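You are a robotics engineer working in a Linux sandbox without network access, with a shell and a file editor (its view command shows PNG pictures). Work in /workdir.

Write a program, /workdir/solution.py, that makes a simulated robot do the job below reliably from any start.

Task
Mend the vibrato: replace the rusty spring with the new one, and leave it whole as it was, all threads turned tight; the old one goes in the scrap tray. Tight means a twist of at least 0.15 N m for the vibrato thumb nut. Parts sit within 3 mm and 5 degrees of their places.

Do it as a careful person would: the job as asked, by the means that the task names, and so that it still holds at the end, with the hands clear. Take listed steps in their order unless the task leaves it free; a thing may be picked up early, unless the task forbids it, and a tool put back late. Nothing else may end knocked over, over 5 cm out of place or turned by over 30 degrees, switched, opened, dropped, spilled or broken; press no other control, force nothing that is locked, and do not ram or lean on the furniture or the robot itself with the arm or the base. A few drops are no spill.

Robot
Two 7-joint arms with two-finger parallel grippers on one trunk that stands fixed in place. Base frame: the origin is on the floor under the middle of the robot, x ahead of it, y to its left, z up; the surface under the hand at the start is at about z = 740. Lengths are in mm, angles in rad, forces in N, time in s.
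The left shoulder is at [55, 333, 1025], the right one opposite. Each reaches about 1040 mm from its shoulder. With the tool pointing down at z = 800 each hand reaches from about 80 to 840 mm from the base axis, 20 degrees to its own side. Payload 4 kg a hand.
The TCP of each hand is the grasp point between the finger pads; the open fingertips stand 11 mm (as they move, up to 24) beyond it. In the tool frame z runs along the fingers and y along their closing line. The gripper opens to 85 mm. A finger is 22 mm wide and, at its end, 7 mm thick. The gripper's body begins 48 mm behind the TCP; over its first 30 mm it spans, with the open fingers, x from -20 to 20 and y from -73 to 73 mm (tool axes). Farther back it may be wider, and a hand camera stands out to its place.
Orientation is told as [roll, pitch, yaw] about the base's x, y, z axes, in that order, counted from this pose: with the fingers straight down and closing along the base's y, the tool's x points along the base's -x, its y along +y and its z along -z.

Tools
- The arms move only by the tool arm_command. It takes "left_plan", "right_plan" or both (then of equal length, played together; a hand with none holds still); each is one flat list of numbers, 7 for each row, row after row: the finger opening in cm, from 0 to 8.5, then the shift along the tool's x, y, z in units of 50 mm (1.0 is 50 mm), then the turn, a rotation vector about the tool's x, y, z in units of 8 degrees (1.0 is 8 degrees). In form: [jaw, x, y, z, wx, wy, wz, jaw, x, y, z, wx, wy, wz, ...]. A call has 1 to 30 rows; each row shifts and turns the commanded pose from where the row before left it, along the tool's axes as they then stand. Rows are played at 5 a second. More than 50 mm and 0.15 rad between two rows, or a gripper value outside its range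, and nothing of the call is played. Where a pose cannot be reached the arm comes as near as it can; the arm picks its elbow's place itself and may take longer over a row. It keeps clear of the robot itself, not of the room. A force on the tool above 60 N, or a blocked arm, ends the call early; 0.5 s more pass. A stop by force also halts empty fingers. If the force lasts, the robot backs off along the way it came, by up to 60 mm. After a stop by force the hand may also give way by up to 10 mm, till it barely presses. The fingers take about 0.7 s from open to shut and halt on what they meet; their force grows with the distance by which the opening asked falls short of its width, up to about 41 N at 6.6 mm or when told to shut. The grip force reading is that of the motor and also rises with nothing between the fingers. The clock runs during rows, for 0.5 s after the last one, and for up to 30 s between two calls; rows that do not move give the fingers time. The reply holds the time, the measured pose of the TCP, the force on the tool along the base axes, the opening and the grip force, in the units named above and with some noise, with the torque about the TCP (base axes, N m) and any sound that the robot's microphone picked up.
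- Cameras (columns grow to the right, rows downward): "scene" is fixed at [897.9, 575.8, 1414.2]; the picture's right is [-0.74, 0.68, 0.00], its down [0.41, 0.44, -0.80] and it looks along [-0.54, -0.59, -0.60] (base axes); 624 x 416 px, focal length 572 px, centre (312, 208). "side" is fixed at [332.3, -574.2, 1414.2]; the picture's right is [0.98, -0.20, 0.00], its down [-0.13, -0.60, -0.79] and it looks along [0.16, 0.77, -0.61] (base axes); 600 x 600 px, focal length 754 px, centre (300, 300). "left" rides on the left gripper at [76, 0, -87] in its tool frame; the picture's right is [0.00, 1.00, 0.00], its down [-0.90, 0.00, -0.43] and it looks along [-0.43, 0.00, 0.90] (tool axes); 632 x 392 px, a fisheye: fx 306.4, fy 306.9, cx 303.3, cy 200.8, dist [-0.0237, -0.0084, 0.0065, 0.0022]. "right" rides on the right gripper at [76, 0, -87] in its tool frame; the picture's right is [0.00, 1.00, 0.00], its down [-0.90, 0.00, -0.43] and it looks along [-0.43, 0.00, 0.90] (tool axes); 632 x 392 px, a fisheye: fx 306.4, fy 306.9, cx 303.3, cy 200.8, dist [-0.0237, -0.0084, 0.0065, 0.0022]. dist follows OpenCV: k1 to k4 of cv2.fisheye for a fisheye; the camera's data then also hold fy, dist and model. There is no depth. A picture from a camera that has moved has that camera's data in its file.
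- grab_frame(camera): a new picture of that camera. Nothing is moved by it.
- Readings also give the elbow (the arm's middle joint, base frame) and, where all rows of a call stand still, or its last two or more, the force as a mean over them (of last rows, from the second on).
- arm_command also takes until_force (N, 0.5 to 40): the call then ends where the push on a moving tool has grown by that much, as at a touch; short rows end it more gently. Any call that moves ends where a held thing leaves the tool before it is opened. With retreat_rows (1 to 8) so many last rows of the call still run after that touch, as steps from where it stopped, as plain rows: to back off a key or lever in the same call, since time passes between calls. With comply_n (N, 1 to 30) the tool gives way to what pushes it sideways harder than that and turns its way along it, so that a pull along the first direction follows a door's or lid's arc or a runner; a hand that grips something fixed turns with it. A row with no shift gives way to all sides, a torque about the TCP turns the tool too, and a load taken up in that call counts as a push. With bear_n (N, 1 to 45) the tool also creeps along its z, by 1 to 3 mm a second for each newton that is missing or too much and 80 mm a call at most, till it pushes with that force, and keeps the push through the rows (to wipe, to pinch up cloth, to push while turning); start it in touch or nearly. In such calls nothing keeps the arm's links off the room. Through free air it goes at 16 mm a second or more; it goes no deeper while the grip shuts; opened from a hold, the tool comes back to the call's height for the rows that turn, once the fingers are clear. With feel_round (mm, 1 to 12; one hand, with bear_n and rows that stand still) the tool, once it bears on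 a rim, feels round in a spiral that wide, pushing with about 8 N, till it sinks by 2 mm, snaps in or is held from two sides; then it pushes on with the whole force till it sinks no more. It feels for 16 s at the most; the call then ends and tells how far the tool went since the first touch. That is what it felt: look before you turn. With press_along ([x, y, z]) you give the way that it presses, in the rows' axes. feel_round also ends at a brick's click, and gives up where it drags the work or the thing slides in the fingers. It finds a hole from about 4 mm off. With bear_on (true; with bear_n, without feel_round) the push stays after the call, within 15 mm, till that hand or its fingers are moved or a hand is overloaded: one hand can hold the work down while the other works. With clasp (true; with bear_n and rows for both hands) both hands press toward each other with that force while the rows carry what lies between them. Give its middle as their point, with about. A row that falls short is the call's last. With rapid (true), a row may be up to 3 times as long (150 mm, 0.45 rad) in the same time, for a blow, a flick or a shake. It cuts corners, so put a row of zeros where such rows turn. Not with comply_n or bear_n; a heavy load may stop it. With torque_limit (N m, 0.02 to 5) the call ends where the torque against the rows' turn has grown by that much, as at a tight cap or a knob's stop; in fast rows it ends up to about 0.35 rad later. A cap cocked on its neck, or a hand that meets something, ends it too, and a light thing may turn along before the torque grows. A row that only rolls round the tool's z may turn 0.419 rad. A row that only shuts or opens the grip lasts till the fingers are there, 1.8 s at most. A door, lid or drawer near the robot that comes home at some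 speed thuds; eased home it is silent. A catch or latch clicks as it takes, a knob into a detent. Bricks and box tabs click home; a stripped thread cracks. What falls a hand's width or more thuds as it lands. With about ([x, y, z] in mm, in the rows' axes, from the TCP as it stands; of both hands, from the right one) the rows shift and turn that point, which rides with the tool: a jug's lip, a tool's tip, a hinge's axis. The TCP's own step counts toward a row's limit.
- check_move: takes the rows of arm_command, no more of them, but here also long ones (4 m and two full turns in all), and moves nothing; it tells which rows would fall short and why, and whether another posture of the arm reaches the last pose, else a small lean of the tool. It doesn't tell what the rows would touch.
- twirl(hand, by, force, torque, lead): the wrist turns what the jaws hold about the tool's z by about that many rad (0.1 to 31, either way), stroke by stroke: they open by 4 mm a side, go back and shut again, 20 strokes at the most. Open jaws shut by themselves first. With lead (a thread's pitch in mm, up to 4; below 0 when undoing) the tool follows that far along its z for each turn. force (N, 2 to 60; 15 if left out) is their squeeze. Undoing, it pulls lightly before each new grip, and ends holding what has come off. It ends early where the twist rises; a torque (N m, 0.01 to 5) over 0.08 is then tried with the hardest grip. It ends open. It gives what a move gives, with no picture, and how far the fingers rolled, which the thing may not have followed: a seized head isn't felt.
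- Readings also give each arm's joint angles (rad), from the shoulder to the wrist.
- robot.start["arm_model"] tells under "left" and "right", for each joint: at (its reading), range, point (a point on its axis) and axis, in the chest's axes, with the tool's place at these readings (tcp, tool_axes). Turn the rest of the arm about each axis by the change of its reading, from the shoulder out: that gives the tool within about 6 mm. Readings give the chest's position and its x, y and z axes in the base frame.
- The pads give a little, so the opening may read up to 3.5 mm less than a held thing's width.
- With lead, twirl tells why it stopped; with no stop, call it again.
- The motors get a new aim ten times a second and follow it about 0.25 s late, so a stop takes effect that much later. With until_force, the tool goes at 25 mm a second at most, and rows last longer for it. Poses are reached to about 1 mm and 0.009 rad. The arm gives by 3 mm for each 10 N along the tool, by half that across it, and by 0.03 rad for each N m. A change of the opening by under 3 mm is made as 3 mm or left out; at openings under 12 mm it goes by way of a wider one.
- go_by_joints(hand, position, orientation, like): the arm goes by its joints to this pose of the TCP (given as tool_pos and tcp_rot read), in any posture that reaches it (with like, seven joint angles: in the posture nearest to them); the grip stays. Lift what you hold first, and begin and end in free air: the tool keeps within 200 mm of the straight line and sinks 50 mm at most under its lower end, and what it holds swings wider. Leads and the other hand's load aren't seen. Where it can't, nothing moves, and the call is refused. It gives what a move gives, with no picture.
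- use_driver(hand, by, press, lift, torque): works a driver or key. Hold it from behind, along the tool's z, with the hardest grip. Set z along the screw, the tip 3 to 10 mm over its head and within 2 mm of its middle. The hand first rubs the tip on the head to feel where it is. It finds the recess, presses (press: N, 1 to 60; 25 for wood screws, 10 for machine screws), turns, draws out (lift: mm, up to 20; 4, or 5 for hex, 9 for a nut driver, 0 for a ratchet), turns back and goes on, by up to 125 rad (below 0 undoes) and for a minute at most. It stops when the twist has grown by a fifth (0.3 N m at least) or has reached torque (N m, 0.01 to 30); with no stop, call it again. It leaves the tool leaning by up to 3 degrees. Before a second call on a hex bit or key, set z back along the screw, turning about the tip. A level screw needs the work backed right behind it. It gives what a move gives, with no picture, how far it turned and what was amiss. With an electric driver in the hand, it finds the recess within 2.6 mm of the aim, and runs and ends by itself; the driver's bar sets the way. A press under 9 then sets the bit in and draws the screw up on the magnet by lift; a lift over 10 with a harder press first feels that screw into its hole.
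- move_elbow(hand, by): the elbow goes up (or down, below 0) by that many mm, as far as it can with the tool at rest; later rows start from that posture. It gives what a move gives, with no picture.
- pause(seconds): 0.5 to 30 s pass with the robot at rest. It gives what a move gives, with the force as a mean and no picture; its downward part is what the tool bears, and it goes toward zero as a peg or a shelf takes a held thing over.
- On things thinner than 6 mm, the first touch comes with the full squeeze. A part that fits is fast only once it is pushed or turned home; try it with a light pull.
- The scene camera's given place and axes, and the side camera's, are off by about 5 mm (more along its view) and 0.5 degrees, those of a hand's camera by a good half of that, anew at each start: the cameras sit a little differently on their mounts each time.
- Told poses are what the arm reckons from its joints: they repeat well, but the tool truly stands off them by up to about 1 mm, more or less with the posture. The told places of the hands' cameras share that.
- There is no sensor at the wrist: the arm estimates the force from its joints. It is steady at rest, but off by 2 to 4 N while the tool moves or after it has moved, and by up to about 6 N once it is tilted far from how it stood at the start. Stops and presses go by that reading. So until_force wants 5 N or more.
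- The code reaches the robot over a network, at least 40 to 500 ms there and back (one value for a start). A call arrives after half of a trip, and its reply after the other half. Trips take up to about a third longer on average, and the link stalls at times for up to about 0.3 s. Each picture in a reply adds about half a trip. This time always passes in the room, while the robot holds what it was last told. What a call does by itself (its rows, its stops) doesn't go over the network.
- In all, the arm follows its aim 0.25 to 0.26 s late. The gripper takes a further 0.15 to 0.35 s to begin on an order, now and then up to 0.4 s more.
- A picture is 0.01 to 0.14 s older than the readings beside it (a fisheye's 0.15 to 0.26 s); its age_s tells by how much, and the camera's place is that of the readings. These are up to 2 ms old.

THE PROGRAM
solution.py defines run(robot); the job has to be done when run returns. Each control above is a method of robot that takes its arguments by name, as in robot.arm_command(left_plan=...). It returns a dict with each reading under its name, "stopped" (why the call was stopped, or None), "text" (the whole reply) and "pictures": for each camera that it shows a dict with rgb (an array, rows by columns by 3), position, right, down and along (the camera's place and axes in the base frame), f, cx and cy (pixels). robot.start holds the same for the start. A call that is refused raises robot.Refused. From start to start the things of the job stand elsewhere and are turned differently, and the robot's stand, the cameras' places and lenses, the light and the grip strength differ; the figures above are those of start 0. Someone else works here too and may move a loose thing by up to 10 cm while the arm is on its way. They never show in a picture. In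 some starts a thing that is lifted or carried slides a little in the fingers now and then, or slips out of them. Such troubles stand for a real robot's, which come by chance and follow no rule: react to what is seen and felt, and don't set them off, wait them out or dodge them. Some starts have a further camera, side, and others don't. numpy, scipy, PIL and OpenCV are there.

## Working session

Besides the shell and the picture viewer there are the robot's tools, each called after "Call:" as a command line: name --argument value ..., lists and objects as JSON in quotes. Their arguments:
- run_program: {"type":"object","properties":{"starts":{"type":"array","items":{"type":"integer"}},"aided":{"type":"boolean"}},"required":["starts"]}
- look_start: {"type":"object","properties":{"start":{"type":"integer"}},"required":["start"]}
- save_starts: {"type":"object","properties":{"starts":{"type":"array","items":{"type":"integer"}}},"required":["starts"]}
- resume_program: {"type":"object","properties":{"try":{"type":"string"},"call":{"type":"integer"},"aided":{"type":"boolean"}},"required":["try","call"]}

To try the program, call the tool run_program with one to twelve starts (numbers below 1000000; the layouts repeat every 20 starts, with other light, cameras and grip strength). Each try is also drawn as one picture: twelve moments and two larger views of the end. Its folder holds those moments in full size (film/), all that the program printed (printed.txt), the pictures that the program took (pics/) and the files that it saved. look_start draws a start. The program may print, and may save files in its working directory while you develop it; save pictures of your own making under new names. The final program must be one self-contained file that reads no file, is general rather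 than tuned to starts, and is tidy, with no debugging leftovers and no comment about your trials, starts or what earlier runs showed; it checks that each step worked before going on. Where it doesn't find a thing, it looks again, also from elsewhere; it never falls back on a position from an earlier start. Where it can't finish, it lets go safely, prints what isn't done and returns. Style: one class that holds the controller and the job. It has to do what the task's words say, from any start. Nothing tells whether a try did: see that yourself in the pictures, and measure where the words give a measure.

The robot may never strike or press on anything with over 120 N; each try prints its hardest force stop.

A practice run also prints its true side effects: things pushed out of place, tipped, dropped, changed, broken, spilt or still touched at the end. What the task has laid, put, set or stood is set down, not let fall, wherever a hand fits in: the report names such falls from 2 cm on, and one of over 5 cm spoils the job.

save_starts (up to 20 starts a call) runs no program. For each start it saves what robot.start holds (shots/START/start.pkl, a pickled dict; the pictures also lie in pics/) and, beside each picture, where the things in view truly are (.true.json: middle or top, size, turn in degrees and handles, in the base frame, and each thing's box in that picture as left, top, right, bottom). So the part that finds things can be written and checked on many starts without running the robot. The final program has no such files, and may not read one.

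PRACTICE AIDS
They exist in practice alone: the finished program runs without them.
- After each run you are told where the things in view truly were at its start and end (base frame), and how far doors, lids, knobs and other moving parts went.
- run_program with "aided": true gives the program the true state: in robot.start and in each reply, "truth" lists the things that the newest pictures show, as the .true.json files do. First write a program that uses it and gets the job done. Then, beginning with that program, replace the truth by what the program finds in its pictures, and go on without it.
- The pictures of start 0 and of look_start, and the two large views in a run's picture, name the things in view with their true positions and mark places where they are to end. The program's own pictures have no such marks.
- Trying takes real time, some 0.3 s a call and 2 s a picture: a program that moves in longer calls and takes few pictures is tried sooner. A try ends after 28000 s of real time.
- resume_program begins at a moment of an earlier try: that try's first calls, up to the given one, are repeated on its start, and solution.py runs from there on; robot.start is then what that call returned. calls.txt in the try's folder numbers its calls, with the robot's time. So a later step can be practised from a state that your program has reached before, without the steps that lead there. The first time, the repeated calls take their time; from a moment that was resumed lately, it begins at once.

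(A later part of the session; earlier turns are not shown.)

Call:
run_program --starts '[21,22,23,25,27,30,31,32,34,38,39,24]' --aided true

```text
start 21: the program ran to its end; ended at 82 s after 51 calls; force stops 0; side effects: none; picture: runs/009_start21/film.png
truly, at the start (base frame, mm): spring middle [368.0, -131.0, 766.0], turned 97.0 degrees; spring cap middle [370.0, 5.0, 818.0], turned -90.0 degrees; vibrato handle middle [370.0, 53.0, 824.0], turned -90.0 degrees; vibrato thumb nut middle [370.0, 5.0, 833.0], turned -90.0 degrees; rusty spring middle [370.0, 5.0, 802.0], turned -90.0 degrees; scrap tray top [273.0, 18.0, 757.0], turned 98.0 degrees; flannel middle [665.0, 333.0, 760.0], its own corners [[660.0, 436.0, 741.0], [599.0, 326.0, 742.0], [670.0, 209.0, 754.0], [735.0, 430.0, 741.0]], 30% lying open; spring vibrato middle [396.0, 10.0, 793.0], turned -90.0 degrees; vibrato leaflet middle [706.0, -83.0, 873.0], turned -82.0 degrees; vibrato work board middle [376.0, 35.0, 750.0], turned -90.0 degrees; red scrap dish middle [273.0, 18.0, 766.0], turned 98.0 degrees
truly, at the end (base frame, mm): spring middle [368.0, -130.0, 766.0], turned 97.0 degrees; spring cap middle [370.0, 5.0, 818.0], turned -90.0 degrees; vibrato handle middle [370.0, 53.0, 824.0], turned -90.0 degrees; vibrato thumb nut middle [370.0, 5.0, 833.0], turned -90.0 degrees; rusty spring middle [370.0, 5.0, 802.0], turned -90.0 degrees; scrap tray top [273.0, 18.0, 757.0], turned 98.0 degrees; red scrap dish middle [273.0, 18.0, 766.0], turned 98.0 degrees; spring vibrato middle [396.0, 10.0, 793.0], turned -90.0 degrees; vibrato work board middle [376.0, 35.0, 750.0], turned -90.0 degrees; flannel middle [665.0, 333.0, 760.0], its own corners [[660.0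, 436.0, 741.0], [599.0, 326.0, 742.0], [670.0, 209.0, 754.0], [735.0, 430.0, 741.0]], 30% lying open; vibrato leaflet middle [706.0, -83.0, 873.0], turned -82.0 degrees
 w 23.7 37.8 q7 -2.182  []
    TRUTH spring [370.0, 6.0, 871.0] 97.0 0 [858.0, 884.0]
go r t 54.6 [369.8, 65.4, 890.1] [370.  65. 890.] [-0.002, -0.002, 1.574] F [0.3, -1.4, 0.4] M [0.25, -0.23, -0.22] w 23.7 38.3 q7 -2.267  []
go r t 56.8 [368.0, -130.8, 890.3] [ 368. -131.  890.] [-0.002, -0.002, 1.574] F [-0.9, -0.2, -0.7] M [0.13, 0.01, -0.23] w 23.7 38.0 q7 -1.934  []
    TRUTH spring [368.0, -130.0, 870.0] 97.0 0 [857.0, 883.0]
go r t 59.1 [367.5, -131.3, 797.1] [ 368.  -131.   797.6] [-0.002, -0.002, 1.574] F [0.1, -0.4, 0.0] M [0.28, 0.11, -0.04] w 23.7 38.2 q7 -1.81  []
go r t 60.9 [368.5, -131.0, 889.8] [ 368. -131.  890.] [-0.002, -0.002, 1.572] F [-2.0, 0.8, 0.0] M [0.06, -0.29, -0.07] w 23.7 38.5 q7 -1.927  []
    TRUTH spring [368.0, -130.0, 870.0] 97.0 0 [857.0, 883.0]
go r t 63.6 [369.5, 5.4, 890.5] [370.   5. 890.] [-0.002, -0.002, 1.574] F [-0.7, -0.7, -0.2] M [0.21, -0.25, -0.04] w 23.7 38.0 q7 -2.176  []
    TRUTH spring [369.0, 6.0, 871.0] 97.0 0 [858.0, 884.0]
go r t 66.0 [369.9, 64.8, 889.9] [370.  65. 890.] [-0.002, -0.002, 1.574] F [-0.8, -0.5, 0.4] M [0.15, -0.25, -0.22] w 23.7 37.9 q7 -2.262  []
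go r t 68.2 [367.9, -131.4, 890.0] [ 368. -131.  890.] [-0.002, -0.002, 1.573] F [-0.7, 0.1, 0.1] M [0.01, -0.04, -0.1] w 23.7 38.1 q7 -1.93  []
    TRUTH spring [368.0, -130.0, 870.0] 97.0 0 [857.0, 883.0]
go r t 70.7 [367.6, -131.4, 797.3] [ 368.  -131.   797.6] [-0.002, -0.002, 1.573] F [0.2, -0.3, -0.4] M [0.11, 0.06, 0.09] w 23.7 38.2 q7 -1.803  []
go r t 72.0 [367.9, -131.2, 797.6] [ 368.  -131.   797.6] [-0.002, -0.002, 1.573] F [0.3, -0.3, -0.4] M [0.12, 0.04, 0.09] w 23.7 38.1 q7 -1.805  []
go r t 74.7 [367.5, -130.6, 785.7] [ 368.  -131.   782.6] [-0.002, -0.002, 1.573] F [-0.6, -1.4, 1.3] M [0.33, -0.15, 0.1] w 23.7 38.0 q7 -1.789 stopped in row 8 (right hand): the force on the tool changed by as much as was asked; the  []
grip r t 76.4 [367.5, -130.5, 785.7]  [-0.002, -0.002, 1.573] F [-0.4, -1.1, 1.0] M [0.33, -0.16, 0.12] w 38.4 0.0 q7 -1.789  []
go r t 78.2 [368.3, -131.5, 879.9] [ 368. -131.  880.] [-0.002, -0.002, 1.573] F [-0.2, 1.0, -0.5] M [-0.09, -0.04, -0.04] w 38.4 0.2 q7 -1.908  []
    TRUTH spring [368.0, -130.0, 766.0] 97.0 0 [753.0, 779.0]
go r t 80.9 [272.7, 18.2, 879.7] [273.  18. 880.] [-0.002, 0.0, 1.573] F [-0.6, -1.1, -0.5] M [0.23, -0.16, -0.07] w 38.4 0.1 q7 -2.375  []
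    TRUTH red scrap dish [273.0, 18.0, 766.0] 98.0 0 [753.0, 779.0]
    TRUTH spring vibrato [396.0, 10.0, 793.0] -90.0 0 [753.0, 834.0]

start 22: the program ran to its end; ended at 50 s after 34 calls; force stops 0; side effects: none; picture: runs/009_start22/film.png
truly, at the start (base frame, mm): spring middle [576.0, -90.0, 766.0], turned -92.0 degrees; spring cap middle [520.0, 155.0, 818.0], turned -90.0 degrees; vibrato handle middle [520.0, 203.0, 824.0], turned -90.0 degrees; vibrato thumb nut middle [520.0, 155.0, 833.0], turned -90.0 degrees; rusty spring middle [520.0, 155.0, 802.0], turned -90.0 degrees; scrap tray top [451.0, -50.0, 757.0], turned -90.0 degrees; spring vibrato middle [546.0, 160.0, 793.0], turned -90.0 degrees; vibrato work board middle [526.0, 185.0, 750.0], turned -90.0 degrees; red scrap dish middle [451.0, -50.0, 766.0], turned -90.0 degrees
truly, at the end (base frame, mm): spring middle [576.0, -90.0, 766.0], turned -92.0 degrees; spring cap middle [520.0, 155.0, 818.0], turned -90.0 degrees; vibrato handle middle [520.0, 203.0, 824.0], turned -90.0 degrees; vibrato thumb nut middle [520.0, 155.0, 833.0], turned -90.0 degrees; rusty spring middle [520.0, 155.0, 802.0], turned -90.0 degrees; scrap tray top [451.0, -50.0, 757.0], turned -90.0 degrees; spring vibrato middle [546.0, 160.0, 793.0], turned -90.0 degrees; vibrato leaflet middle [859.0, 89.0, 873.0], turned -89.0 degrees; vibrato work board middle [526.0, 185.0, 750.0], turned -90.0 degrees; red scrap dish middle [451.0, -50.0, 766.0], turned -90.0 degrees; flannel middle [815.0, 483.0, 760.0], its own corners [[810.0, 586.0, 741.0], [749.0, 476.0, 742.0], [820.0, 359.0, 754.0], [885.0, 580.0, 741.0]], 30% lying open
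  -0.3] ]
right_wrist_force: [0.7, -0.5, -0.3]
right_moment: [0.18, 0.19, -0.11]
right_grip_width: 15.7
right_gripper_force: 0.0
right_joint angles: [0.721, 0.929, 0.234, 0.904, -0.197, 1.311, -0.04]
right_elbow: [317.0, -110.9, 1275.9]
right joints allow a turn about the tool's z of: [3.316, -3.491]
chest position: [0.1, -0.1, 1024.7]
chest axes: [[1.0, -0.0001, 0.0], [0.0001, 1.0, 0.0], [0.0, 0.0, 1.0]]
go r t 37.4 [580.5, 52.6, 889.7] [520. 215. 890.] [-0.005, 0.015, -2.651] F [0.7, -0.5, -0.3] M [0.18, 0.19, -0.11] w 15.7 0.0 q7 -0.04  []
SHORT [ 71.8 175.9   0.4] s: [0.618, 1.309, 0.241, 0.04, -0.241, 1.773, -0.113]
right_elbow: [395.1, -99.2, 1131.9]
right hand out of reach, approached as far as the arm can: row 3 (row 3: joint 4 at its end (1 is at the shoulder); short by 32.0 mm and 0.0 rad)
right joints allow a turn about the tool's z of: [2.967, -3.142]
chest position: [0.1, -0.1, 1024.7]
chest axes: [[1.0, 0.0, 0.0], [0.0, 1.0, 0.0], [0.0, 0.0, 1.0]]
go r t 39.6 [647.8, 85.9, 890.4] [576. -90. 890.] [-0.003, 0.019, -2.648] F [0.2, 0.4, -0.1] M [-0.15, 0.1, -0.07] w 15.7 0.1 q7 -0.113  []
    TRUTH spring [576.0, -90.0, 766.0] -92.0 0 [753.0, 779.0]
go r t 41.7 [649.5, 87.7, 797.2] [647.8  85.9 797.6] [-0.005, 0.018, -2.648] F [1.0, 0.8, 0.1] M [-0.13, 0.11, 0.02] w 15.7 0.0 q7 -0.068  []
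go r t 44.1 [649.8, 87.5, 782.3] [649.   87.2 782.6] [-0.004, 0.018, -2.648] F [0.0, 0.9, -0.4] M [-0.06, 0.02, 0.09] w 15.7 0.0 q7 -0.066  []
grip r t 45.5 [649.8, 87.5, 782.7]  [-0.004, 0.018, -2.648] F [0.0, 0.9, -0.5] M [-0.07, 0.04, 0.1] w 37.4 0.1 q7 -0.066  []
go r t 47.2 [648.2, 86.2, 880.4] [649.3  87.2 880. ] [-0.003, 0.019, -2.648] F [0.7, 0.0, 0.0] M [-0.02, 0.08, 0.03] w 37.4 0.0 q7 -0.101  []
    TRUTH spring [576.0, -90.0, 766.0] -92.0 0 [753.0, 779.0]
SHORT [206.5 130.4  -0.4]  [0.604, 1.323, 0.265, 0.045, -0.267, 1.749, -0.106]
right_elbow: [399.2, -103.2, 1127.0]
right hand out of reach, approached as far as the arm can: row 1 (row 1: joint 4 at its end (1 is at the shoulder); short by 30.0 mm and 0.0 rad)
right joints allow a turn about the tool's z of: [2.967, -3.142]
chest position: [0.1, -0.1, 1024.7]
chest axes: [[1.0, 0.0, 0.0], [0.0, 1.0, 0.0], [0.0, 0.0, 1.0]]
go r t 49.7 [657.5, 80.4, 879.6] [451. -50. 880.] [-0.005, 0.026, -2.656] F [-0.2, 0.5, -0.4] M [0.02, -0.02, 0.09] w 37.4 0.1 q7 -0.106  []
    TRUTH red scrap dish [451.0, -50.0, 766.0] -90.0 0 [753.0, 779.0]
    TRUTH spring vibrato [546.0, 160.0, 793.0] -90.0 0 [753.0, 834.0]

start 23: the program ran to its end; ended at 30 s after 24 calls; force stops 0; side effects: none; picture: runs/009_start23/film.png
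truly, at the start (base frame, mm): spring middle [559.0, -93.0, 752.0], turned -86.0 degrees; spring cap middle [370.0, 105.0, 818.0], turned -90.0 degrees; vibrato handle middle [370.0, 153.0, 824.0], turned -90.0 degrees; vibrato thumb nut middle [370.0, 105.0, 833.0], turned -90.0 degrees; rusty spring middle [370.0, 105.0, 802.0], turned -90.0 degrees; scrap tray top [367.0, -112.0, 757.0], turned -51.0 degrees; red scrap dish middle [367.0, -112.0, 766.0], turned -51.0 degrees; vibrato leaflet middle [718.0, 81.0, 873.0], turned -97.0 degrees; spring vibrato middle [396.0, 110.0, 793.0], turned -90.0 degrees; vibrato work board middle [376.0, 135.0, 750.0], turned -90.0 degrees; flannel middle [665.0, 433.0, 760.0], its own corners [[660.0, 536.0, 741.0], [599.0, 426.0, 742.0], [670.0, 309.0, 754.0], [735.0, 530.0, 741.0]], 30% lying open
truly, at the end (base frame, mm): spring middle [559.0, -93.0, 752.0], turned -86.0 degrees; spring cap middle [370.0, 105.0, 818.0], turned -90.0 degrees; vibrato handle middle [370.0, 153.0, 824.0], turned -90.0 degrees; vibrato thumb nut middle [370.0, 105.0, 833.0], turned -90.0 degrees; rusty spring middle [370.0, 105.0, 802.0], turned -90.0 degrees; scrap tray top [367.0, -112.0, 757.0], turned -51.0 degrees; red scrap dish middle [367.0, -112.0, 766.0], turned -51.0 degrees; vibrato leaflet middle [718.0, 81.0, 873.0], turned -97.0 degrees; spring vibrato middle [396.0, 110.0, 793.0], turned -90.0 degrees; vibrato work board middle [376.0, 135.0, 750.0], turned -90.0 degrees; flannel middle [665.0, 433.0, 760.0], its own corners [[660.0, 536.0, 741.0], [599.0, 426.0, 742.0], [670.0, 309.0, 754.0], [735.0, 530.0, 741.0]], 30% lying open
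 []
go r t 5.2 [394.4, 114.9, 909.6] [395. 115. 910.] [-0.002, 0.0, 0.002] F [0.5, -2.6, 1.0] M [0.55, 0.07, -0.18] w 85.3 0.1 q7 1.922  []
    TRUTH spring [559.0, -93.0, 752.0] -86.0 90 [737.0, 766.0]
    TRUTH red scrap dish [367.0, -112.0, 766.0] -51.0 0 [753.0, 779.0]
    TRUTH spring vibrato [396.0, 110.0, 793.0] -90.0 0 [753.0, 834.0]
go r t 8.7 [394.5, 84.5, 909.4] [395.  85. 910.] [-0.003, 0.002, -1.571] F [0.2, -0.4, 0.7] M [0.21, 0.08, -0.08] w 85.3 0.0 q7 0.576  []
go r t 12.3 [369.8, 115.0, 910.0] [370. 115. 910.] [-0.003, -0.002, 3.14] F [0.3, -2.4, -0.2] M [0.59, -0.05, -0.16] w 85.3 0.1 q7 -0.853  []
go r t 15.8 [379.3, 124.7, 909.7] [380. 125. 910.] [-0.002, -0.001, 1.572] F [-0.3, -0.6, 0.2] M [0.19, -0.01, -0.12] w 85.3 0.2 q7 -2.231  []
go r t 17.6 [394.1, -16.1, 930.0] [395. -15. 930.] [-0.002, -0.004, 1.574] F [0.7, -1.0, 0.8] M [0.22, 0.21, -0.2] w 85.3 0.0 q7 -2.002  []
    TRUTH spring [559.0, -93.0, 752.0] -86.0 90 [737.0, 766.0]
    TRUTH red scrap dish [367.0, -112.0, 766.0] -51.0 0 [753.0, 779.0]
    TRUTH spring vibrato [396.0, 110.0, 793.0] -90.0 0 [753.0, 834.0]
yaw -195.0 8
go r t 20.6 [559.1, -92.7, 899.0] [559. -93. 900.] [0.0, -0.003, 2.883] F [1.0, -0.1, 1.6] M [0.0, 0.22, 0.08] w 38.1 0.1 q7 -0.555  []
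    TRUTH spring [559.0, -93.0, 752.0] -86.0 90 [737.0, 766.0]
go r t 22.1 [558.6, -92.9, 829.7] [559. -93. 830.] [0.0, -0.003, 2.882] F [-1.1, -1.0, 2.2] M [0.3, -0.27, 0.0] w 38.1 0.0 q7 -0.538  []
    TRUTH spring [559.0, -93.0, 752.0] -86.0 90 [737.0, 766.0]
go r t 23.1 [559.3, -92.5, 860.6] [559. -93. 860.] [-0.002, -0.001, 2.882] F [-0.1, 0.3, 2.0] M [0.05, -0.02, -0.2] w 38.1 0.0 q7 -0.55  []
go r t 24.5 [559.2, -92.6, 859.6] [559.  -93.  860.1] [-0.002, 0.0, -2.616] F [-1.2, -1.1, 0.3] M [0.32, -0.2, -0.14] w 38.1 0.0 q7 -0.103  []
go r t 25.6 [559.1, -92.5, 859.8] [559. -93. 860.] [-0.002, 0.0, -2.618] F [-1.3, -1.1, 0.4] M [0.32, -0.2, -0.15] w 38.1 0.2 q7 -0.103  []
go r t 26.9 [559.3, -93.1, 860.4] [559. -93. 860.] [0.002, -0.001, -1.829] F [0.6, -1.4, 0.1] M [0.35, 0.04, -0.2] w 38.1 0.2 q7 0.353  []
go r t 28.0 [559.0, -92.8, 860.1] [559. -93. 860.] [0.0, -0.002, -1.831] F [0.3, -1.3, 0.1] M [0.34, -0.01, -0.21] w 38.1 0.1 q7 0.351  []
go r t 29.4 [559.0, -92.4, 859.9] [559. -93. 860.] [0.003, 0.003, -1.046] F [0.3, -1.9, -0.2] M [0.33, 0.09, -0.18] w 38.1 0.1 q7 0.909  []
{'name': 'spring', 'centre': [559.0, -93.0, 752.0], 'size': [24.0, 24.0, 26.0], 'yaw': -86.0, 'tilt': 90, 'foot_top_z': [737.0, 766.0]}

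start 25: the program ran to its end; ended at 48 s after 34 calls; force stops 0; side effects: none; picture: runs/009_start25/film.png
truly, at the start (base frame, mm): spring middle [540.0, -177.0, 753.0], turned 118.0 degrees; spring cap middle [370.0, 5.0, 818.0], turned -90.0 degrees; vibrato handle middle [370.0, 53.0, 824.0], turned -90.0 degrees; vibrato thumb nut middle [370.0, 5.0, 833.0], turned -90.0 degrees; rusty spring middle [370.0, 5.0, 802.0], turned -90.0 degrees; scrap tray top [301.0, -200.0, 757.0], turned -90.0 degrees; spring vibrato middle [396.0, 10.0, 793.0], turned -90.0 degrees; vibrato work board middle [376.0, 35.0, 750.0], turned -90.0 degrees; red scrap dish middle [301.0, -200.0, 766.0], turned -90.0 degrees; vibrato leaflet middle [718.0, -22.0, 873.0], turned -84.0 degrees; flannel middle [665.0, 333.0, 760.0], its own corners [[660.0, 436.0, 741.0], [599.0, 326.0, 742.0], [670.0, 209.0, 754.0], [735.0, 430.0, 741.0]], 30% lying open
truly, at the end (base frame, mm): spring middle [611.0, -174.0, 752.0], turned 97.0 degrees; spring cap middle [370.0, 5.0, 818.0], turned -90.0 degrees; vibrato handle middle [370.0, 53.0, 824.0], turned -90.0 degrees; vibrato thumb nut middle [370.0, 5.0, 833.0], turned -90.0 degrees; rusty spring middle [370.0, 5.0, 802.0], turned -90.0 degrees; scrap tray top [301.0, -200.0, 757.0], turned -90.0 degrees; red scrap dish middle [301.0, -200.0, 766.0], turned -90.0 degrees; spring vibrato middle [396.0, 10.0, 793.0], turned -90.0 degrees; vibrato work board middle [376.0, 35.0, 750.0], turned -90.0 degrees; flannel middle [665.0, 333.0, 760.0], its own corners [[660.0, 436.0, 741.0], [599.0, 326.0, 742.0], [670.0, 209.0, 754.0], [735.0, 430.0, 741.0]], 30% lying open; vibrato leaflet middle [718.0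, -22.0, 873.0], turned -84.0 degrees
 0 [740.0, 766.0]
go r t 23.5 [539.8, -177.5, 830.2] [ 540. -177.  830.] [-0.002, -0.003, -3.142] F [1.0, -1.4, -1.3] M [0.31, 0.22, -0.1] w 38.4 0.0 q7 -0.314  []
    TRUTH spring [540.0, -177.0, 753.0] 118.0 0 [740.0, 766.0]
go r t 24.7 [539.7, -177.5, 830.4] [ 540. -177.  830.] [-0.002, -0.002, -3.142] F [1.0, -1.3, -1.3] M [0.31, 0.23, -0.11] w 38.4 0.0 q7 -0.314  []
go r t 27.7 [539.7, -177.3, 777.9] [ 540.  -177.   778.6] [-0.002, -0.003, -3.142] F [0.7, -0.4, 0.6] M [0.16, 0.1, -0.13] w 38.4 0.0 q7 -0.316  []
    TRUTH spring [540.0, -177.0, 753.0] 118.0 0 [740.0, 766.0]
grip r t 30.0 [539.8, -177.2, 778.3]  [-0.002, -0.002, -3.142] F [0.7, -0.4, 0.7] M [0.14, 0.09, -0.14] w 24.0 40.1 q7 -0.316  []
go r t 31.9 [539.5, -177.2, 890.9] [ 540. -177.  890.] [-0.002, -0.002, 3.142] F [0.0, -1.0, 0.2] M [0.14, 0.06, -0.04] w 24.0 39.9 q7 -0.314  []
    TRUTH spring [540.0, -177.0, 865.0] 118.0 0 [852.0, 878.0]
go r t 34.3 [369.4, 4.2, 889.8] [370.   5. 890.] [-0.002, -0.002, -3.142] F [0.5, -2.2, -0.9] M [0.36, 0.0, -0.06] w 24.0 39.5 q7 -0.843  []
    TRUTH spring [370.0, 4.0, 864.0] 118.0 0 [851.0, 877.0]
go r t 35.9 [370.1, 64.6, 889.0] [370.  65. 890.] [-0.002, -0.002, 3.141] F [1.2, -2.1, 1.1] M [0.28, 0.08, -0.02] w 24.0 39.5 q7 -0.925  []
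go r t 38.2 [540.8, -177.7, 890.1] [ 540. -177.  890.] [-0.003, 0.002, 3.141] F [0.9, -1.2, 0.5] M [0.17, 0.12, -0.09] w 12.8 0.2 q7 -0.314 stopped in row 8 (right hand): the held thing left the tool; the commanded pose is now the [('heard', 'thud')]
    TRUTH spring [611.0, -174.0, 752.0] 97.0 90 [736.0, 769.0]
go r t 39.9 [541.6, -177.2, 791.0] [ 540.6 -177.8  790.6] [-0.002, 0.002, -3.141] F [0.1, -1.3, 0.8] M [0.23, -0.01, -0.09] w 16.0 0.0 q7 -0.316  []
go r t 42.1 [541.0, -177.3, 775.3] [ 541.1 -177.7  775.6] [-0.002, 0.002, -3.141] F [2.3, -2.1, 1.7] M [0.23, 0.48, -0.14] w 16.0 0.0 q7 -0.316  []
grip r t 43.5 [541.1, -177.3, 775.3]  [-0.002, 0.002, -3.141] F [2.2, -2.1, 1.7] M [0.21, 0.48, -0.13] w 38.1 0.1 q7 -0.316  []
go r t 45.0 [540.3, -177.2, 880.3] [ 541.1 -177.7  880. ] [-0.003, 0.003, -3.141] F [0.7, -2.4, 0.0] M [0.49, 0.08, -0.18] w 38.1 0.1 q7 -0.314  []
    TRUTH spring [611.0, -174.0, 752.0] 97.0 90 [736.0, 769.0]
go r t 47.4 [300.4, -199.8, 879.3] [ 301. -200.  880.] [-0.003, 0.003, -3.141] F [1.7, -1.9, 1.1] M [0.3, 0.11, -0.01] w 38.1 0.1 q7 -0.511  []
    TRUTH red scrap dish [301.0, -200.0, 766.0] -90.0 0 [753.0, 779.0]
    TRUTH spring vibrato [396.0, 10.0, 793.0] -90.0 0 [753.0, 834.0]

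start 27: the program ran to its end; ended at 65 s after 51 calls; force stops 0; side effects: none; picture: runs/009_start27/film.png
truly, at the start (base frame, mm): spring middle [464.0, -185.0, 766.0], turned -146.0 degrees; spring cap middle [420.0, 55.0, 818.0], turned -90.0 degrees; vibrato handle middle [420.0, 103.0, 824.0], turned -90.0 degrees; vibrato thumb nut middle [420.0, 55.0, 833.0], turned -90.0 degrees; rusty spring middle [420.0, 55.0, 802.0], turned -90.0 degrees; scrap tray top [351.0, -150.0, 757.0], turned -90.0 degrees; spring vibrato middle [446.0, 60.0, 793.0], turned -90.0 degrees; vibrato work board middle [426.0, 85.0, 750.0], turned -90.0 degrees; red scrap dish middle [351.0, -150.0, 766.0], turned -90.0 degrees; flannel middle [715.0, 384.0, 760.0], its own corners [[710.0, 486.0, 741.0], [649.0, 376.0, 742.0], [720.0, 259.0, 754.0], [785.0, 480.0, 741.0]], 30% lying open; vibrato leaflet middle [710.0, -40.0, 873.0], turned -85.0 degrees
truly, at the end (base frame, mm): spring middle [465.0, -184.0, 766.0], turned -146.0 degrees; spring cap middle [420.0, 55.0, 818.0], turned -90.0 degrees; vibrato handle middle [420.0, 103.0, 824.0], turned -90.0 degrees; vibrato thumb nut middle [420.0, 55.0, 833.0], turned -90.0 degrees; rusty spring middle [420.0, 55.0, 802.0], turned -90.0 degrees; scrap tray top [351.0, -150.0, 757.0], turned -90.0 degrees; red scrap dish middle [351.0, -150.0, 766.0], turned -90.0 degrees; spring vibrato middle [446.0, 60.0, 793.0], turned -90.0 degrees; vibrato work board middle [426.0, 85.0, 750.0], turned -90.0 degrees; care kit work board middle [466.0, -85.0, 576.0], turned -90.0 degrees; vibrato leaflet middle [710.0, -40.0, 873.0], turned -85.0 degrees; flannel middle [715.0, 384.0, 760.0], its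 own corners [[710.0, 486.0, 741.0], [649.0, 376.0, 742.0], [720.0, 259.0, 754.0], [785.0, 480.0, 741.0]], 30% lying open
 1.572] F [-0.1, -1.0, -2.0] M [0.09, -0.08, 0.14] w 24.0 48.2 q7 -2.246  []
    TRUTH spring [420.0, 57.0, 869.0] -146.0 0 [856.0, 882.0]
go r t 43.5 [420.6, 114.9, 890.2] [420. 115. 890.] [0.0, 0.0, 1.572] F [1.5, -1.3, -0.8] M [0.18, 0.13, 0.07] w 24.0 47.6 q7 -2.323  []
go r t 45.7 [464.2, -186.6, 889.7] [ 464. -185.  890.] [0.0, 0.0, 1.572] F [2.2, 1.1, -1.7] M [-0.19, 0.15, 0.0] w 24.0 48.0 q7 -1.745  []
    TRUTH spring [464.0, -185.0, 870.0] -146.0 0 [857.0, 883.0]
go r t 47.3 [464.6, -185.8, 797.5] [ 464.  -185.   797.6] [-0.002, 0.0, 1.572] F [0.9, -0.3, -0.5] M [0.02, 0.15, 0.11] w 24.0 47.8 q7 -1.682  []
go r t 48.7 [464.2, -185.8, 889.7] [ 464.1 -185.3  890. ] [0.0, 0.0, 1.572] F [2.0, 0.0, -0.1] M [-0.05, 0.27, 0.11] w 24.0 47.9 q7 -1.74  []
    TRUTH spring [464.0, -185.0, 870.0] -146.0 0 [857.0, 883.0]
go r t 51.1 [419.8, 55.2, 889.9] [420.  55. 890.] [0.0, 0.0, 1.572] F [0.6, -0.1, -2.3] M [-0.02, 0.02, 0.03] w 24.0 47.6 q7 -2.244  []
    TRUTH spring [420.0, 56.0, 870.0] -146.0 0 [857.0, 883.0]
go r t 52.7 [420.4, 115.2, 889.7] [420. 115. 890.] [0.0, 0.0, 1.572] F [-0.3, 1.0, -0.3] M [-0.09, -0.07, 0.02] w 24.0 47.2 q7 -2.323  []
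go r t 54.9 [464.7, -185.7, 889.5] [ 464. -185.  890.] [0.0, 0.0, 1.572] F [0.7, -0.8, -0.6] M [0.18, 0.11, 0.05] w 24.0 47.3 q7 -1.747  []
    TRUTH spring [464.0, -185.0, 870.0] -146.0 0 [857.0, 883.0]
go r t 56.5 [464.6, -185.0, 797.4] [ 464.2 -185.2  797.6] [-0.002, 0.0, 1.572] F [0.7, -0.6, 0.2] M [0.1, 0.09, 0.06] w 24.0 47.5 q7 -1.682  []
go r t 57.4 [464.4, -185.0, 797.9] [ 464.2 -185.2  797.6] [0.0, 0.0, 1.572] F [0.6, -1.2, -0.4] M [0.17, 0.09, 0.05] w 24.0 48.0 q7 -1.682  []
go r t 59.7 [464.9, -185.0, 785.9] [ 464.2 -185.2  782.6] [0.0, 0.0, 1.572] F [0.3, 0.5, 1.7] M [-0.06, 0.0, 0.04] w 24.0 47.8 q7 -1.674 stopped in row 8 (right hand): the force on the tool changed by as much as was asked; the  []
grip r t 61.0 [464.9, -185.0, 785.9]  [0.0, 0.0, 1.572] F [0.3, 0.6, 1.4] M [-0.07, 0.01, 0.05] w 38.5 0.0 q7 -1.674  []
go r t 62.5 [464.9, -185.2, 880.5] [ 464.2 -185.2  880. ] [-0.002, 0.0, 1.572] F [0.8, 0.0, 1.7] M [-0.08, 0.07, -0.11] w 38.5 0.1 q7 -1.731  []
    TRUTH spring [465.0, -184.0, 766.0] -146.0 0 [753.0, 779.0]
go r t 64.2 [351.1, -150.6, 879.5] [ 351. -150.  880.] [-0.002, 0.0, 1.572] F [2.3, 0.9, -1.2] M [-0.09, 0.27, 0.01] w 38.5 0.0 q7 -1.967  []
    TRUTH red scrap dish [351.0, -150.0, 766.0] -90.0 0 [753.0, 779.0]
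    TRUTH spring vibrato [446.0, 60.0, 793.0] -90.0 0 [753.0, 834.0]

start 30: the program ran to its end; ended at 69 s after 51 calls; force stops 0; side effects: none; picture: runs/009_start30/film.png
truly, at the start (base frame, mm): spring middle [294.0, 59.0, 766.0], turned 98.0 degrees; spring cap middle [370.0, 55.0, 818.0], turned -90.0 degrees; vibrato handle middle [370.0, 103.0, 824.0], turned -90.0 degrees; vibrato thumb nut middle [370.0, 55.0, 833.0], turned -90.0 degrees; rusty spring middle [370.0, 55.0, 802.0], turned -90.0 degrees; scrap tray top [417.0, -192.0, 757.0], turned -19.0 degrees; red scrap dish middle [417.0, -192.0, 766.0], turned -19.0 degrees; spring vibrato middle [396.0, 60.0, 793.0], turned -90.0 degrees; vibrato work board middle [376.0, 85.0, 750.0], turned -90.0 degrees; flannel middle [665.0, 383.0, 760.0], its own corners [[660.0, 486.0, 741.0], [599.0, 376.0, 742.0], [670.0, 259.0, 754.0], [735.0, 480.0, 741.0]], 30% lying open; vibrato leaflet middle [695.0, -17.0, 873.0], turned -82.0 degrees
truly, at the end (base frame, mm): spring middle [295.0, 59.0, 766.0], turned 99.0 degrees; spring cap middle [370.0, 55.0, 818.0], turned -90.0 degrees; vibrato handle middle [370.0, 103.0, 824.0], turned -90.0 degrees; vibrato thumb nut middle [370.0, 55.0, 833.0], turned -90.0 degrees; rusty spring middle [370.0, 55.0, 802.0], turned -90.0 degrees; scrap tray top [417.0, -192.0, 757.0], turned -19.0 degrees; red scrap dish middle [417.0, -192.0, 766.0], turned -19.0 degrees; spring vibrato middle [396.0, 60.0, 793.0], turned -90.0 degrees; vibrato work board middle [376.0, 85.0, 750.0], turned -90.0 degrees; vibrato leaflet middle [695.0, -17.0, 873.0], turned -82.0 degrees; flannel middle [665.0, 383.0, 760.0], its own corners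 [[660.0, 486.0, 741.0], [599.0, 376.0, 742.0], [670.0, 259.0, 754.0], [735.0, 480.0, 741.0]], 30% lying open
890.5] [370.  55. 890.] [0.0, 0.0, 1.571] F [-2.0, -1.8, -1.2] M [0.22, -0.38, -0.01] w 23.6 35.6 q7 -2.103  []
    TRUTH spring [370.0, 54.0, 871.0] 99.0 0 [858.0, 884.0]
go r t 46.1 [369.7, 115.3, 890.4] [370. 115. 890.] [0.002, -0.002, 1.571] F [-2.4, -1.9, -1.3] M [0.29, -0.47, 0.0] w 23.6 36.1 q7 -2.197  []
go r t 47.8 [294.4, 58.4, 890.1] [294.  59. 890.] [0.0, 0.0, 1.571] F [0.6, -0.2, 0.9] M [0.13, -0.08, -0.09] w 23.6 35.7 q7 -2.234  []
    TRUTH spring [295.0, 58.0, 870.0] 99.0 0 [857.0, 883.0]
go r t 49.7 [294.7, 58.8, 797.9] [294.   58.9 797.6] [0.0, -0.002, 1.571] F [-1.8, 0.6, 1.3] M [-0.1, -0.33, 0.01] w 23.6 36.1 q7 -2.117  []
go r t 51.4 [294.2, 58.5, 890.2] [294.2  58.9 890. ] [0.0, 0.0, 1.571] F [-1.8, -1.1, -1.7] M [0.24, -0.32, -0.08] w 23.6 35.4 q7 -2.222  []
    TRUTH spring [294.0, 58.0, 871.0] 99.0 0 [858.0, 884.0]
go r t 53.3 [369.9, 54.4, 890.3] [370.  55. 890.] [0.0, 0.0, 1.571] F [-1.3, 0.0, -1.5] M [0.13, -0.25, -0.01] w 23.6 35.6 q7 -2.1  []
    TRUTH spring [370.0, 54.0, 871.0] 99.0 0 [858.0, 884.0]
go r t 55.2 [369.2, 115.3, 890.4] [370. 115. 890.] [0.002, -0.002, 1.571] F [-0.8, -1.2, 0.4] M [0.23, -0.19, 0.0] w 23.6 36.2 q7 -2.196  []
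go r t 56.9 [294.4, 59.0, 890.8] [294.  59. 890.] [0.0, 0.0, 1.571] F [1.0, -2.0, 0.5] M [0.34, 0.11, -0.08] w 23.6 36.1 q7 -2.231  []
    TRUTH spring [294.0, 58.0, 870.0] 99.0 0 [857.0, 883.0]
go r t 58.8 [294.8, 59.1, 797.0] [294.   59.  797.6] [0.0, -0.002, 1.571] F [-1.0, -0.9, -1.0] M [0.16, -0.26, 0.05] w 23.6 36.3 q7 -2.114  []
go r t 59.8 [294.5, 58.9, 797.7] [294.3  59.  797.6] [0.0, 0.0, 1.571] F [-1.1, -0.8, -1.5] M [0.15, -0.3, 0.04] w 23.6 35.9 q7 -2.114  []
go r t 62.4 [294.5, 59.1, 785.6] [294.3  59.  782.6] [0.0, 0.0, 1.571] F [-1.4, -1.7, -0.4] M [0.3, -0.25, 0.05] w 23.6 35.7 q7 -2.1 stopped in row 8 (right hand): the force on the tool changed by as much as was asked; the  []
grip r t 63.8 [294.5, 59.1, 785.6]  [0.0, 0.0, 1.571] F [-1.3, -1.6, -0.8] M [0.31, -0.25, 0.05] w 38.4 0.0 q7 -2.1  []
go r t 65.4 [294.5, 58.5, 880.3] [294.3  59.  880. ] [0.0, -0.002, 1.571] F [-1.6, -1.0, -0.1] M [0.09, -0.23, -0.11] w 38.4 0.1 q7 -2.208  []
    TRUTH spring [295.0, 59.0, 766.0] 99.0 0 [753.0, 779.0]
go r t 68.3 [417.1, -193.1, 880.0] [ 417. -192.  880.] [0.0, -0.002, 1.571] F [-1.9, 1.3, -1.4] M [-0.18, -0.28, -0.11] w 38.4 0.1 q7 -1.546  []
    TRUTH red scrap dish [417.0, -192.0, 766.0] -19.0 0 [753.0, 779.0]
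    TRUTH spring vibrato [396.0, 60.0, 793.0] -90.0 0 [753.0, 834.0]

start 31: the program ran to its end; ended at 71 s after 51 calls; force stops 0; side effects: none; picture: runs/009_start31/film.png
truly, at the start (base frame, mm): spring middle [556.0, -58.0, 766.0], turned -179.0 degrees; spring cap middle [420.0, 5.0, 818.0], turned -90.0 degrees; vibrato handle middle [420.0, 53.0, 824.0], turned -90.0 degrees; vibrato thumb nut middle [420.0, 5.0, 833.0], turned -90.0 degrees; rusty spring middle [420.0, 5.0, 802.0], turned -90.0 degrees; scrap tray top [505.0, -257.0, 757.0], turned 38.0 degrees; red scrap dish middle [505.0, -257.0, 766.0], turned 38.0 degrees; spring vibrato middle [446.0, 10.0, 793.0], turned -90.0 degrees; vibrato work board middle [426.0, 35.0, 750.0], turned -90.0 degrees; vibrato leaflet middle [733.0, -86.0, 873.0], turned -85.0 degrees; flannel middle [715.0, 334.0, 760.0], its own corners [[710.0, 436.0, 741.0], [649.0, 326.0, 742.0], [720.0, 209.0, 754.0], [785.0, 430.0, 741.0]], 30% lying open
truly, at the end (base frame, mm): spring middle [537.0, -122.0, 766.0], turned 170.0 degrees; spring cap middle [420.0, 5.0, 818.0], turned -90.0 degrees; vibrato handle middle [420.0, 53.0, 824.0], turned -90.0 degrees; vibrato thumb nut middle [420.0, 5.0, 833.0], turned -90.0 degrees; rusty spring middle [420.0, 5.0, 802.0], turned -90.0 degrees; scrap tray top [505.0, -257.0, 757.0], turned 38.0 degrees; red scrap dish middle [505.0, -257.0, 766.0], turned 38.0 degrees; vibrato leaflet middle [733.0, -86.0, 873.0], turned -85.0 degrees; spring vibrato middle [446.0, 10.0, 793.0], turned -90.0 degrees; vibrato work board middle [426.0, 35.0, 750.0], turned -90.0 degrees; flannel middle [715.0, 334.0, 760.0], its own corners [[710.0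, 436.0, 741.0], [649.0, 326.0, 742.0], [720.0, 209.0, 754.0], [785.0, 430.0, 741.0]], 30% lying open
23.4 37.7 q7 -2.161  []
    TRUTH spring [421.0, -3.0, 870.0] 170.0 0 [857.0, 883.0]
go r t 47.4 [420.3, 65.5, 890.0] [420.  65. 890.] [0.002, -0.001, 1.573] F [-1.0, -0.1, 0.3] M [-0.01, -0.41, -0.07] w 23.4 37.6 q7 -2.25  []
go r t 49.7 [537.7, -113.9, 890.3] [ 537. -114.  890.] [0.002, 0.0, 1.571] F [-0.9, -0.6, 0.2] M [0.01, -0.21, -0.1] w 23.4 37.5 q7 -1.834  []
    TRUTH spring [538.0, -122.0, 870.0] 170.0 0 [857.0, 883.0]
go r t 51.5 [537.5, -113.6, 797.6] [ 537.2 -114.   797.6] [0.0, -0.001, 1.573] F [-0.2, 0.6, 2.6] M [-0.07, -0.1, -0.12] w 23.4 37.2 q7 -1.815  []
go r t 53.2 [537.7, -113.5, 890.3] [ 537.2 -114.   890. ] [0.002, -0.001, 1.573] F [-0.3, -1.1, 0.1] M [0.17, -0.08, -0.19] w 23.4 38.2 q7 -1.845  []
    TRUTH spring [538.0, -122.0, 870.0] 170.0 0 [857.0, 883.0]
go r t 55.6 [419.5, 5.6, 889.8] [420.   5. 890.] [0.002, 0.0, 1.573] F [-0.4, 0.0, 0.3] M [0.02, -0.15, 0.01] w 23.4 37.9 q7 -2.168  []
    TRUTH spring [420.0, -3.0, 870.0] 170.0 0 [857.0, 883.0]
go r t 57.5 [419.8, 65.7, 890.6] [420.  65. 890.] [0.002, -0.001, 1.573] F [-0.5, -0.4, 0.3] M [0.08, -0.29, 0.03] w 23.4 37.8 q7 -2.253  []
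go r t 59.7 [537.4, -113.9, 890.4] [ 537. -114.  890.] [0.002, -0.001, 1.573] F [-0.5, 0.5, -0.1] M [-0.01, -0.16, -0.09] w 23.4 38.0 q7 -1.838  []
    TRUTH spring [538.0, -122.0, 870.0] 170.0 0 [857.0, 883.0]
go r t 61.6 [537.4, -113.9, 797.2] [ 537.  -114.   797.6] [0.002, -0.001, 1.571] F [-0.5, 0.4, 1.2] M [-0.13, -0.16, -0.01] w 23.4 37.6 q7 -1.801  []
go r t 62.6 [537.7, -113.8, 797.9] [ 537.  -114.   797.6] [0.002, -0.001, 1.573] F [-0.4, 0.2, 1.1] M [-0.1, -0.15, -0.01] w 23.4 37.8 q7 -1.801  []
go r t 65.2 [537.0, -113.7, 786.2] [ 537.2 -114.   782.6] [0.002, -0.001, 1.573] F [-0.9, -0.4, 2.6] M [0.08, -0.08, 0.11] w 23.4 38.3 q7 -1.796 stopped in row 8 (right hand): the force on the tool changed by as much as was asked; the  []
grip r t 66.6 [537.0, -113.7, 786.2]  [0.002, -0.001, 1.573] F [-0.5, -0.2, 2.1] M [0.08, -0.08, 0.11] w 38.5 0.1 q7 -1.796  []
go r t 68.3 [537.0, -113.7, 880.4] [ 537.2 -114.   880. ] [0.0, -0.001, 1.573] F [-1.3, 0.4, 0.9] M [-0.01, -0.29, -0.05] w 38.5 0.0 q7 -1.829  []
    TRUTH spring [537.0, -122.0, 766.0] 170.0 0 [753.0, 779.0]
go r t 70.6 [504.9, -256.5, 879.9] [ 505. -257.  880.] [0.002, -0.001, 1.571] F [-0.8, 0.3, 0.8] M [0.03, -0.12, 0.0] w 38.5 0.1 q7 -1.552  []
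    TRUTH red scrap dish [505.0, -257.0, 766.0] 38.0 0 [753.0, 779.0]
    TRUTH spring vibrato [446.0, 10.0, 793.0] -90.0 0 [753.0, 834.0]

start 32: the program ran to its end; ended at 68 s after 51 calls; force stops 0; side effects: none; picture: runs/009_start32/film.png
truly, at the start (base frame, mm): spring middle [573.0, -104.0, 766.0], turned -144.0 degrees; spring cap middle [420.0, 5.0, 818.0], turned -90.0 degrees; vibrato handle middle [420.0, 53.0, 824.0], turned -90.0 degrees; vibrato thumb nut middle [420.0, 5.0, 833.0], turned -90.0 degrees; rusty spring middle [420.0, 5.0, 802.0], turned -90.0 degrees; scrap tray top [407.0, -170.0, 757.0], turned -171.0 degrees; red scrap dish middle [407.0, -170.0, 766.0], turned -171.0 degrees; spring vibrato middle [446.0, 10.0, 793.0], turned -90.0 degrees; vibrato work board middle [426.0, 35.0, 750.0], turned -90.0 degrees; vibrato leaflet middle [771.0, -143.0, 873.0], turned -82.0 degrees
truly, at the end (base frame, mm): spring middle [573.0, -104.0, 766.0], turned -133.0 degrees; spring cap middle [420.0, 5.0, 818.0], turned -90.0 degrees; vibrato handle middle [420.0, 53.0, 824.0], turned -90.0 degrees; vibrato thumb nut middle [420.0, 5.0, 833.0], turned -90.0 degrees; rusty spring middle [420.0, 5.0, 802.0], turned -90.0 degrees; scrap tray top [407.0, -170.0, 757.0], turned -171.0 degrees; red scrap dish middle [407.0, -170.0, 766.0], turned -171.0 degrees; spring vibrato middle [446.0, 10.0, 793.0], turned -90.0 degrees; vibrato work board middle [426.0, 35.0, 750.0], turned -90.0 degrees; vibrato leaflet middle [771.0, -143.0, 873.0], turned -82.0 degrees; flannel middle [715.0, 333.0, 760.0], its own corners [[710.0, 436.0, 741.0], [649.0, 326.0, 742.0], [720.0, 209.0, 754.0], [785.0, 430.0, 741.0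]], 30% lying open
, 0.03] w 23.6 37.8 q7 -2.093  []
    TRUTH spring [420.0, 5.0, 870.0] -144.0 1 [857.0, 884.0]
go r t 45.0 [419.1, 64.8, 890.3] [420.  65. 890.] [0.002, -0.002, 1.571] F [-0.1, -0.9, -1.1] M [0.28, -0.08, 0.04] w 23.6 38.1 q7 -2.185  []
go r t 47.1 [573.6, -105.3, 889.5] [ 573. -104.  890.] [0.002, -0.002, 1.569] F [1.3, 0.1, 0.6] M [0.02, 0.1, -0.03] w 23.6 38.1 q7 -1.775  []
    TRUTH spring [573.0, -105.0, 870.0] -144.0 1 [857.0, 883.0]
go r t 48.8 [573.8, -104.2, 797.6] [ 573.1 -104.8  797.6] [0.0, -0.004, 1.569] F [0.4, -1.8, 0.1] M [0.26, -0.07, -0.01] w 23.6 38.0 q7 -1.737  []
go r t 50.3 [573.2, -104.8, 890.2] [ 573.3 -104.7  890. ] [0.002, -0.002, 1.571] F [1.0, -1.3, 0.6] M [0.22, 0.13, 0.05] w 23.6 37.7 q7 -1.775  []
    TRUTH spring [573.0, -105.0, 871.0] -144.0 1 [857.0, 884.0]
go r t 52.6 [419.4, 5.5, 890.4] [420.   5. 890.] [0.002, -0.002, 1.571] F [1.4, -0.6, -0.8] M [0.08, 0.19, 0.04] w 23.2 36.3 q7 -2.094  []
    TRUTH spring [420.0, 5.0, 871.0] -133.0 1 [858.0, 884.0]
go r t 54.5 [419.7, 65.1, 890.0] [420.  65. 890.] [0.002, -0.002, 1.571] F [-0.6, -2.7, -0.7] M [0.44, -0.19, -0.01] w 23.2 36.3 q7 -2.185  []
go r t 56.7 [573.1, -104.5, 889.9] [ 573. -104.  890.] [0.0, -0.002, 1.571] F [1.0, -0.6, 0.0] M [0.0, 0.03, 0.0] w 23.2 36.6 q7 -1.777  []
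    TRUTH spring [573.0, -104.0, 870.0] -133.0 0 [857.0, 884.0]
go r t 58.4 [573.5, -103.7, 797.5] [ 573.  -104.   797.6] [0.0, -0.002, 1.569] F [0.8, -2.0, 0.3] M [0.37, 0.01, 0.05] w 23.2 36.4 q7 -1.738  []
go r t 59.3 [573.1, -103.7, 797.4] [ 573.  -104.   797.6] [0.002, -0.002, 1.571] F [0.3, -1.2, 0.2] M [0.23, -0.03, 0.09] w 23.2 36.6 q7 -1.738  []
go r t 61.9 [573.1, -103.8, 785.3] [ 573.  -104.   782.6] [0.002, -0.002, 1.571] F [0.2, -2.0, -0.3] M [0.29, -0.01, 0.04] w 23.2 36.9 q7 -1.733 stopped in row 8 (right hand): the force on the tool changed by as much as was asked; the  []
grip r t 63.4 [573.1, -103.8, 785.3]  [0.002, -0.002, 1.571] F [0.3, -2.0, -0.8] M [0.32, 0.0, 0.02] w 38.4 0.1 q7 -1.733  []
go r t 65.0 [573.0, -104.4, 880.3] [ 573. -104.  880.] [0.0, -0.002, 1.571] F [-0.1, -0.6, -0.3] M [0.16, -0.03, -0.01] w 38.4 0.0 q7 -1.772  []
    TRUTH spring [573.0, -104.0, 766.0] -133.0 0 [753.0, 779.0]
go r t 67.1 [406.6, -170.6, 880.4] [ 407. -170.  880.] [0.0, -0.002, 1.569] F [0.8, -1.2, -0.4] M [0.2, -0.01, -0.02] w 38.4 0.1 q7 -1.766  []
    TRUTH red scrap dish [407.0, -170.0, 766.0] -171.0 0 [753.0, 779.0]
    TRUTH spring vibrato [446.0, 10.0, 793.0] -90.0 0 [753.0, 834.0]

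start 34: the program ran to its end; ended at 73 s after 51 calls; force stops 0; side effects: none; picture: runs/009_start34/film.png
truly, at the start (base frame, mm): spring middle [486.0, -210.0, 766.0], turned 123.0 degrees; spring cap middle [470.0, 5.0, 818.0], turned -90.0 degrees; vibrato handle middle [470.0, 53.0, 824.0], turned -90.0 degrees; vibrato thumb nut middle [470.0, 5.0, 833.0], turned -90.0 degrees; rusty spring middle [470.0, 5.0, 802.0], turned -90.0 degrees; scrap tray top [401.0, -200.0, 757.0], turned -90.0 degrees; red scrap dish middle [401.0, -200.0, 766.0], turned -90.0 degrees; spring vibrato middle [496.0, 10.0, 793.0], turned -90.0 degrees; vibrato work board middle [476.0, 35.0, 750.0], turned -90.0 degrees; vibrato leaflet middle [787.0, -127.0, 873.0], turned -97.0 degrees; flannel middle [765.0, 334.0, 760.0], its own corners [[760.0, 436.0, 741.0], [699.0, 326.0, 742.0], [770.0, 210.0, 754.0], [835.0, 430.0, 741.0]], 30% lying open
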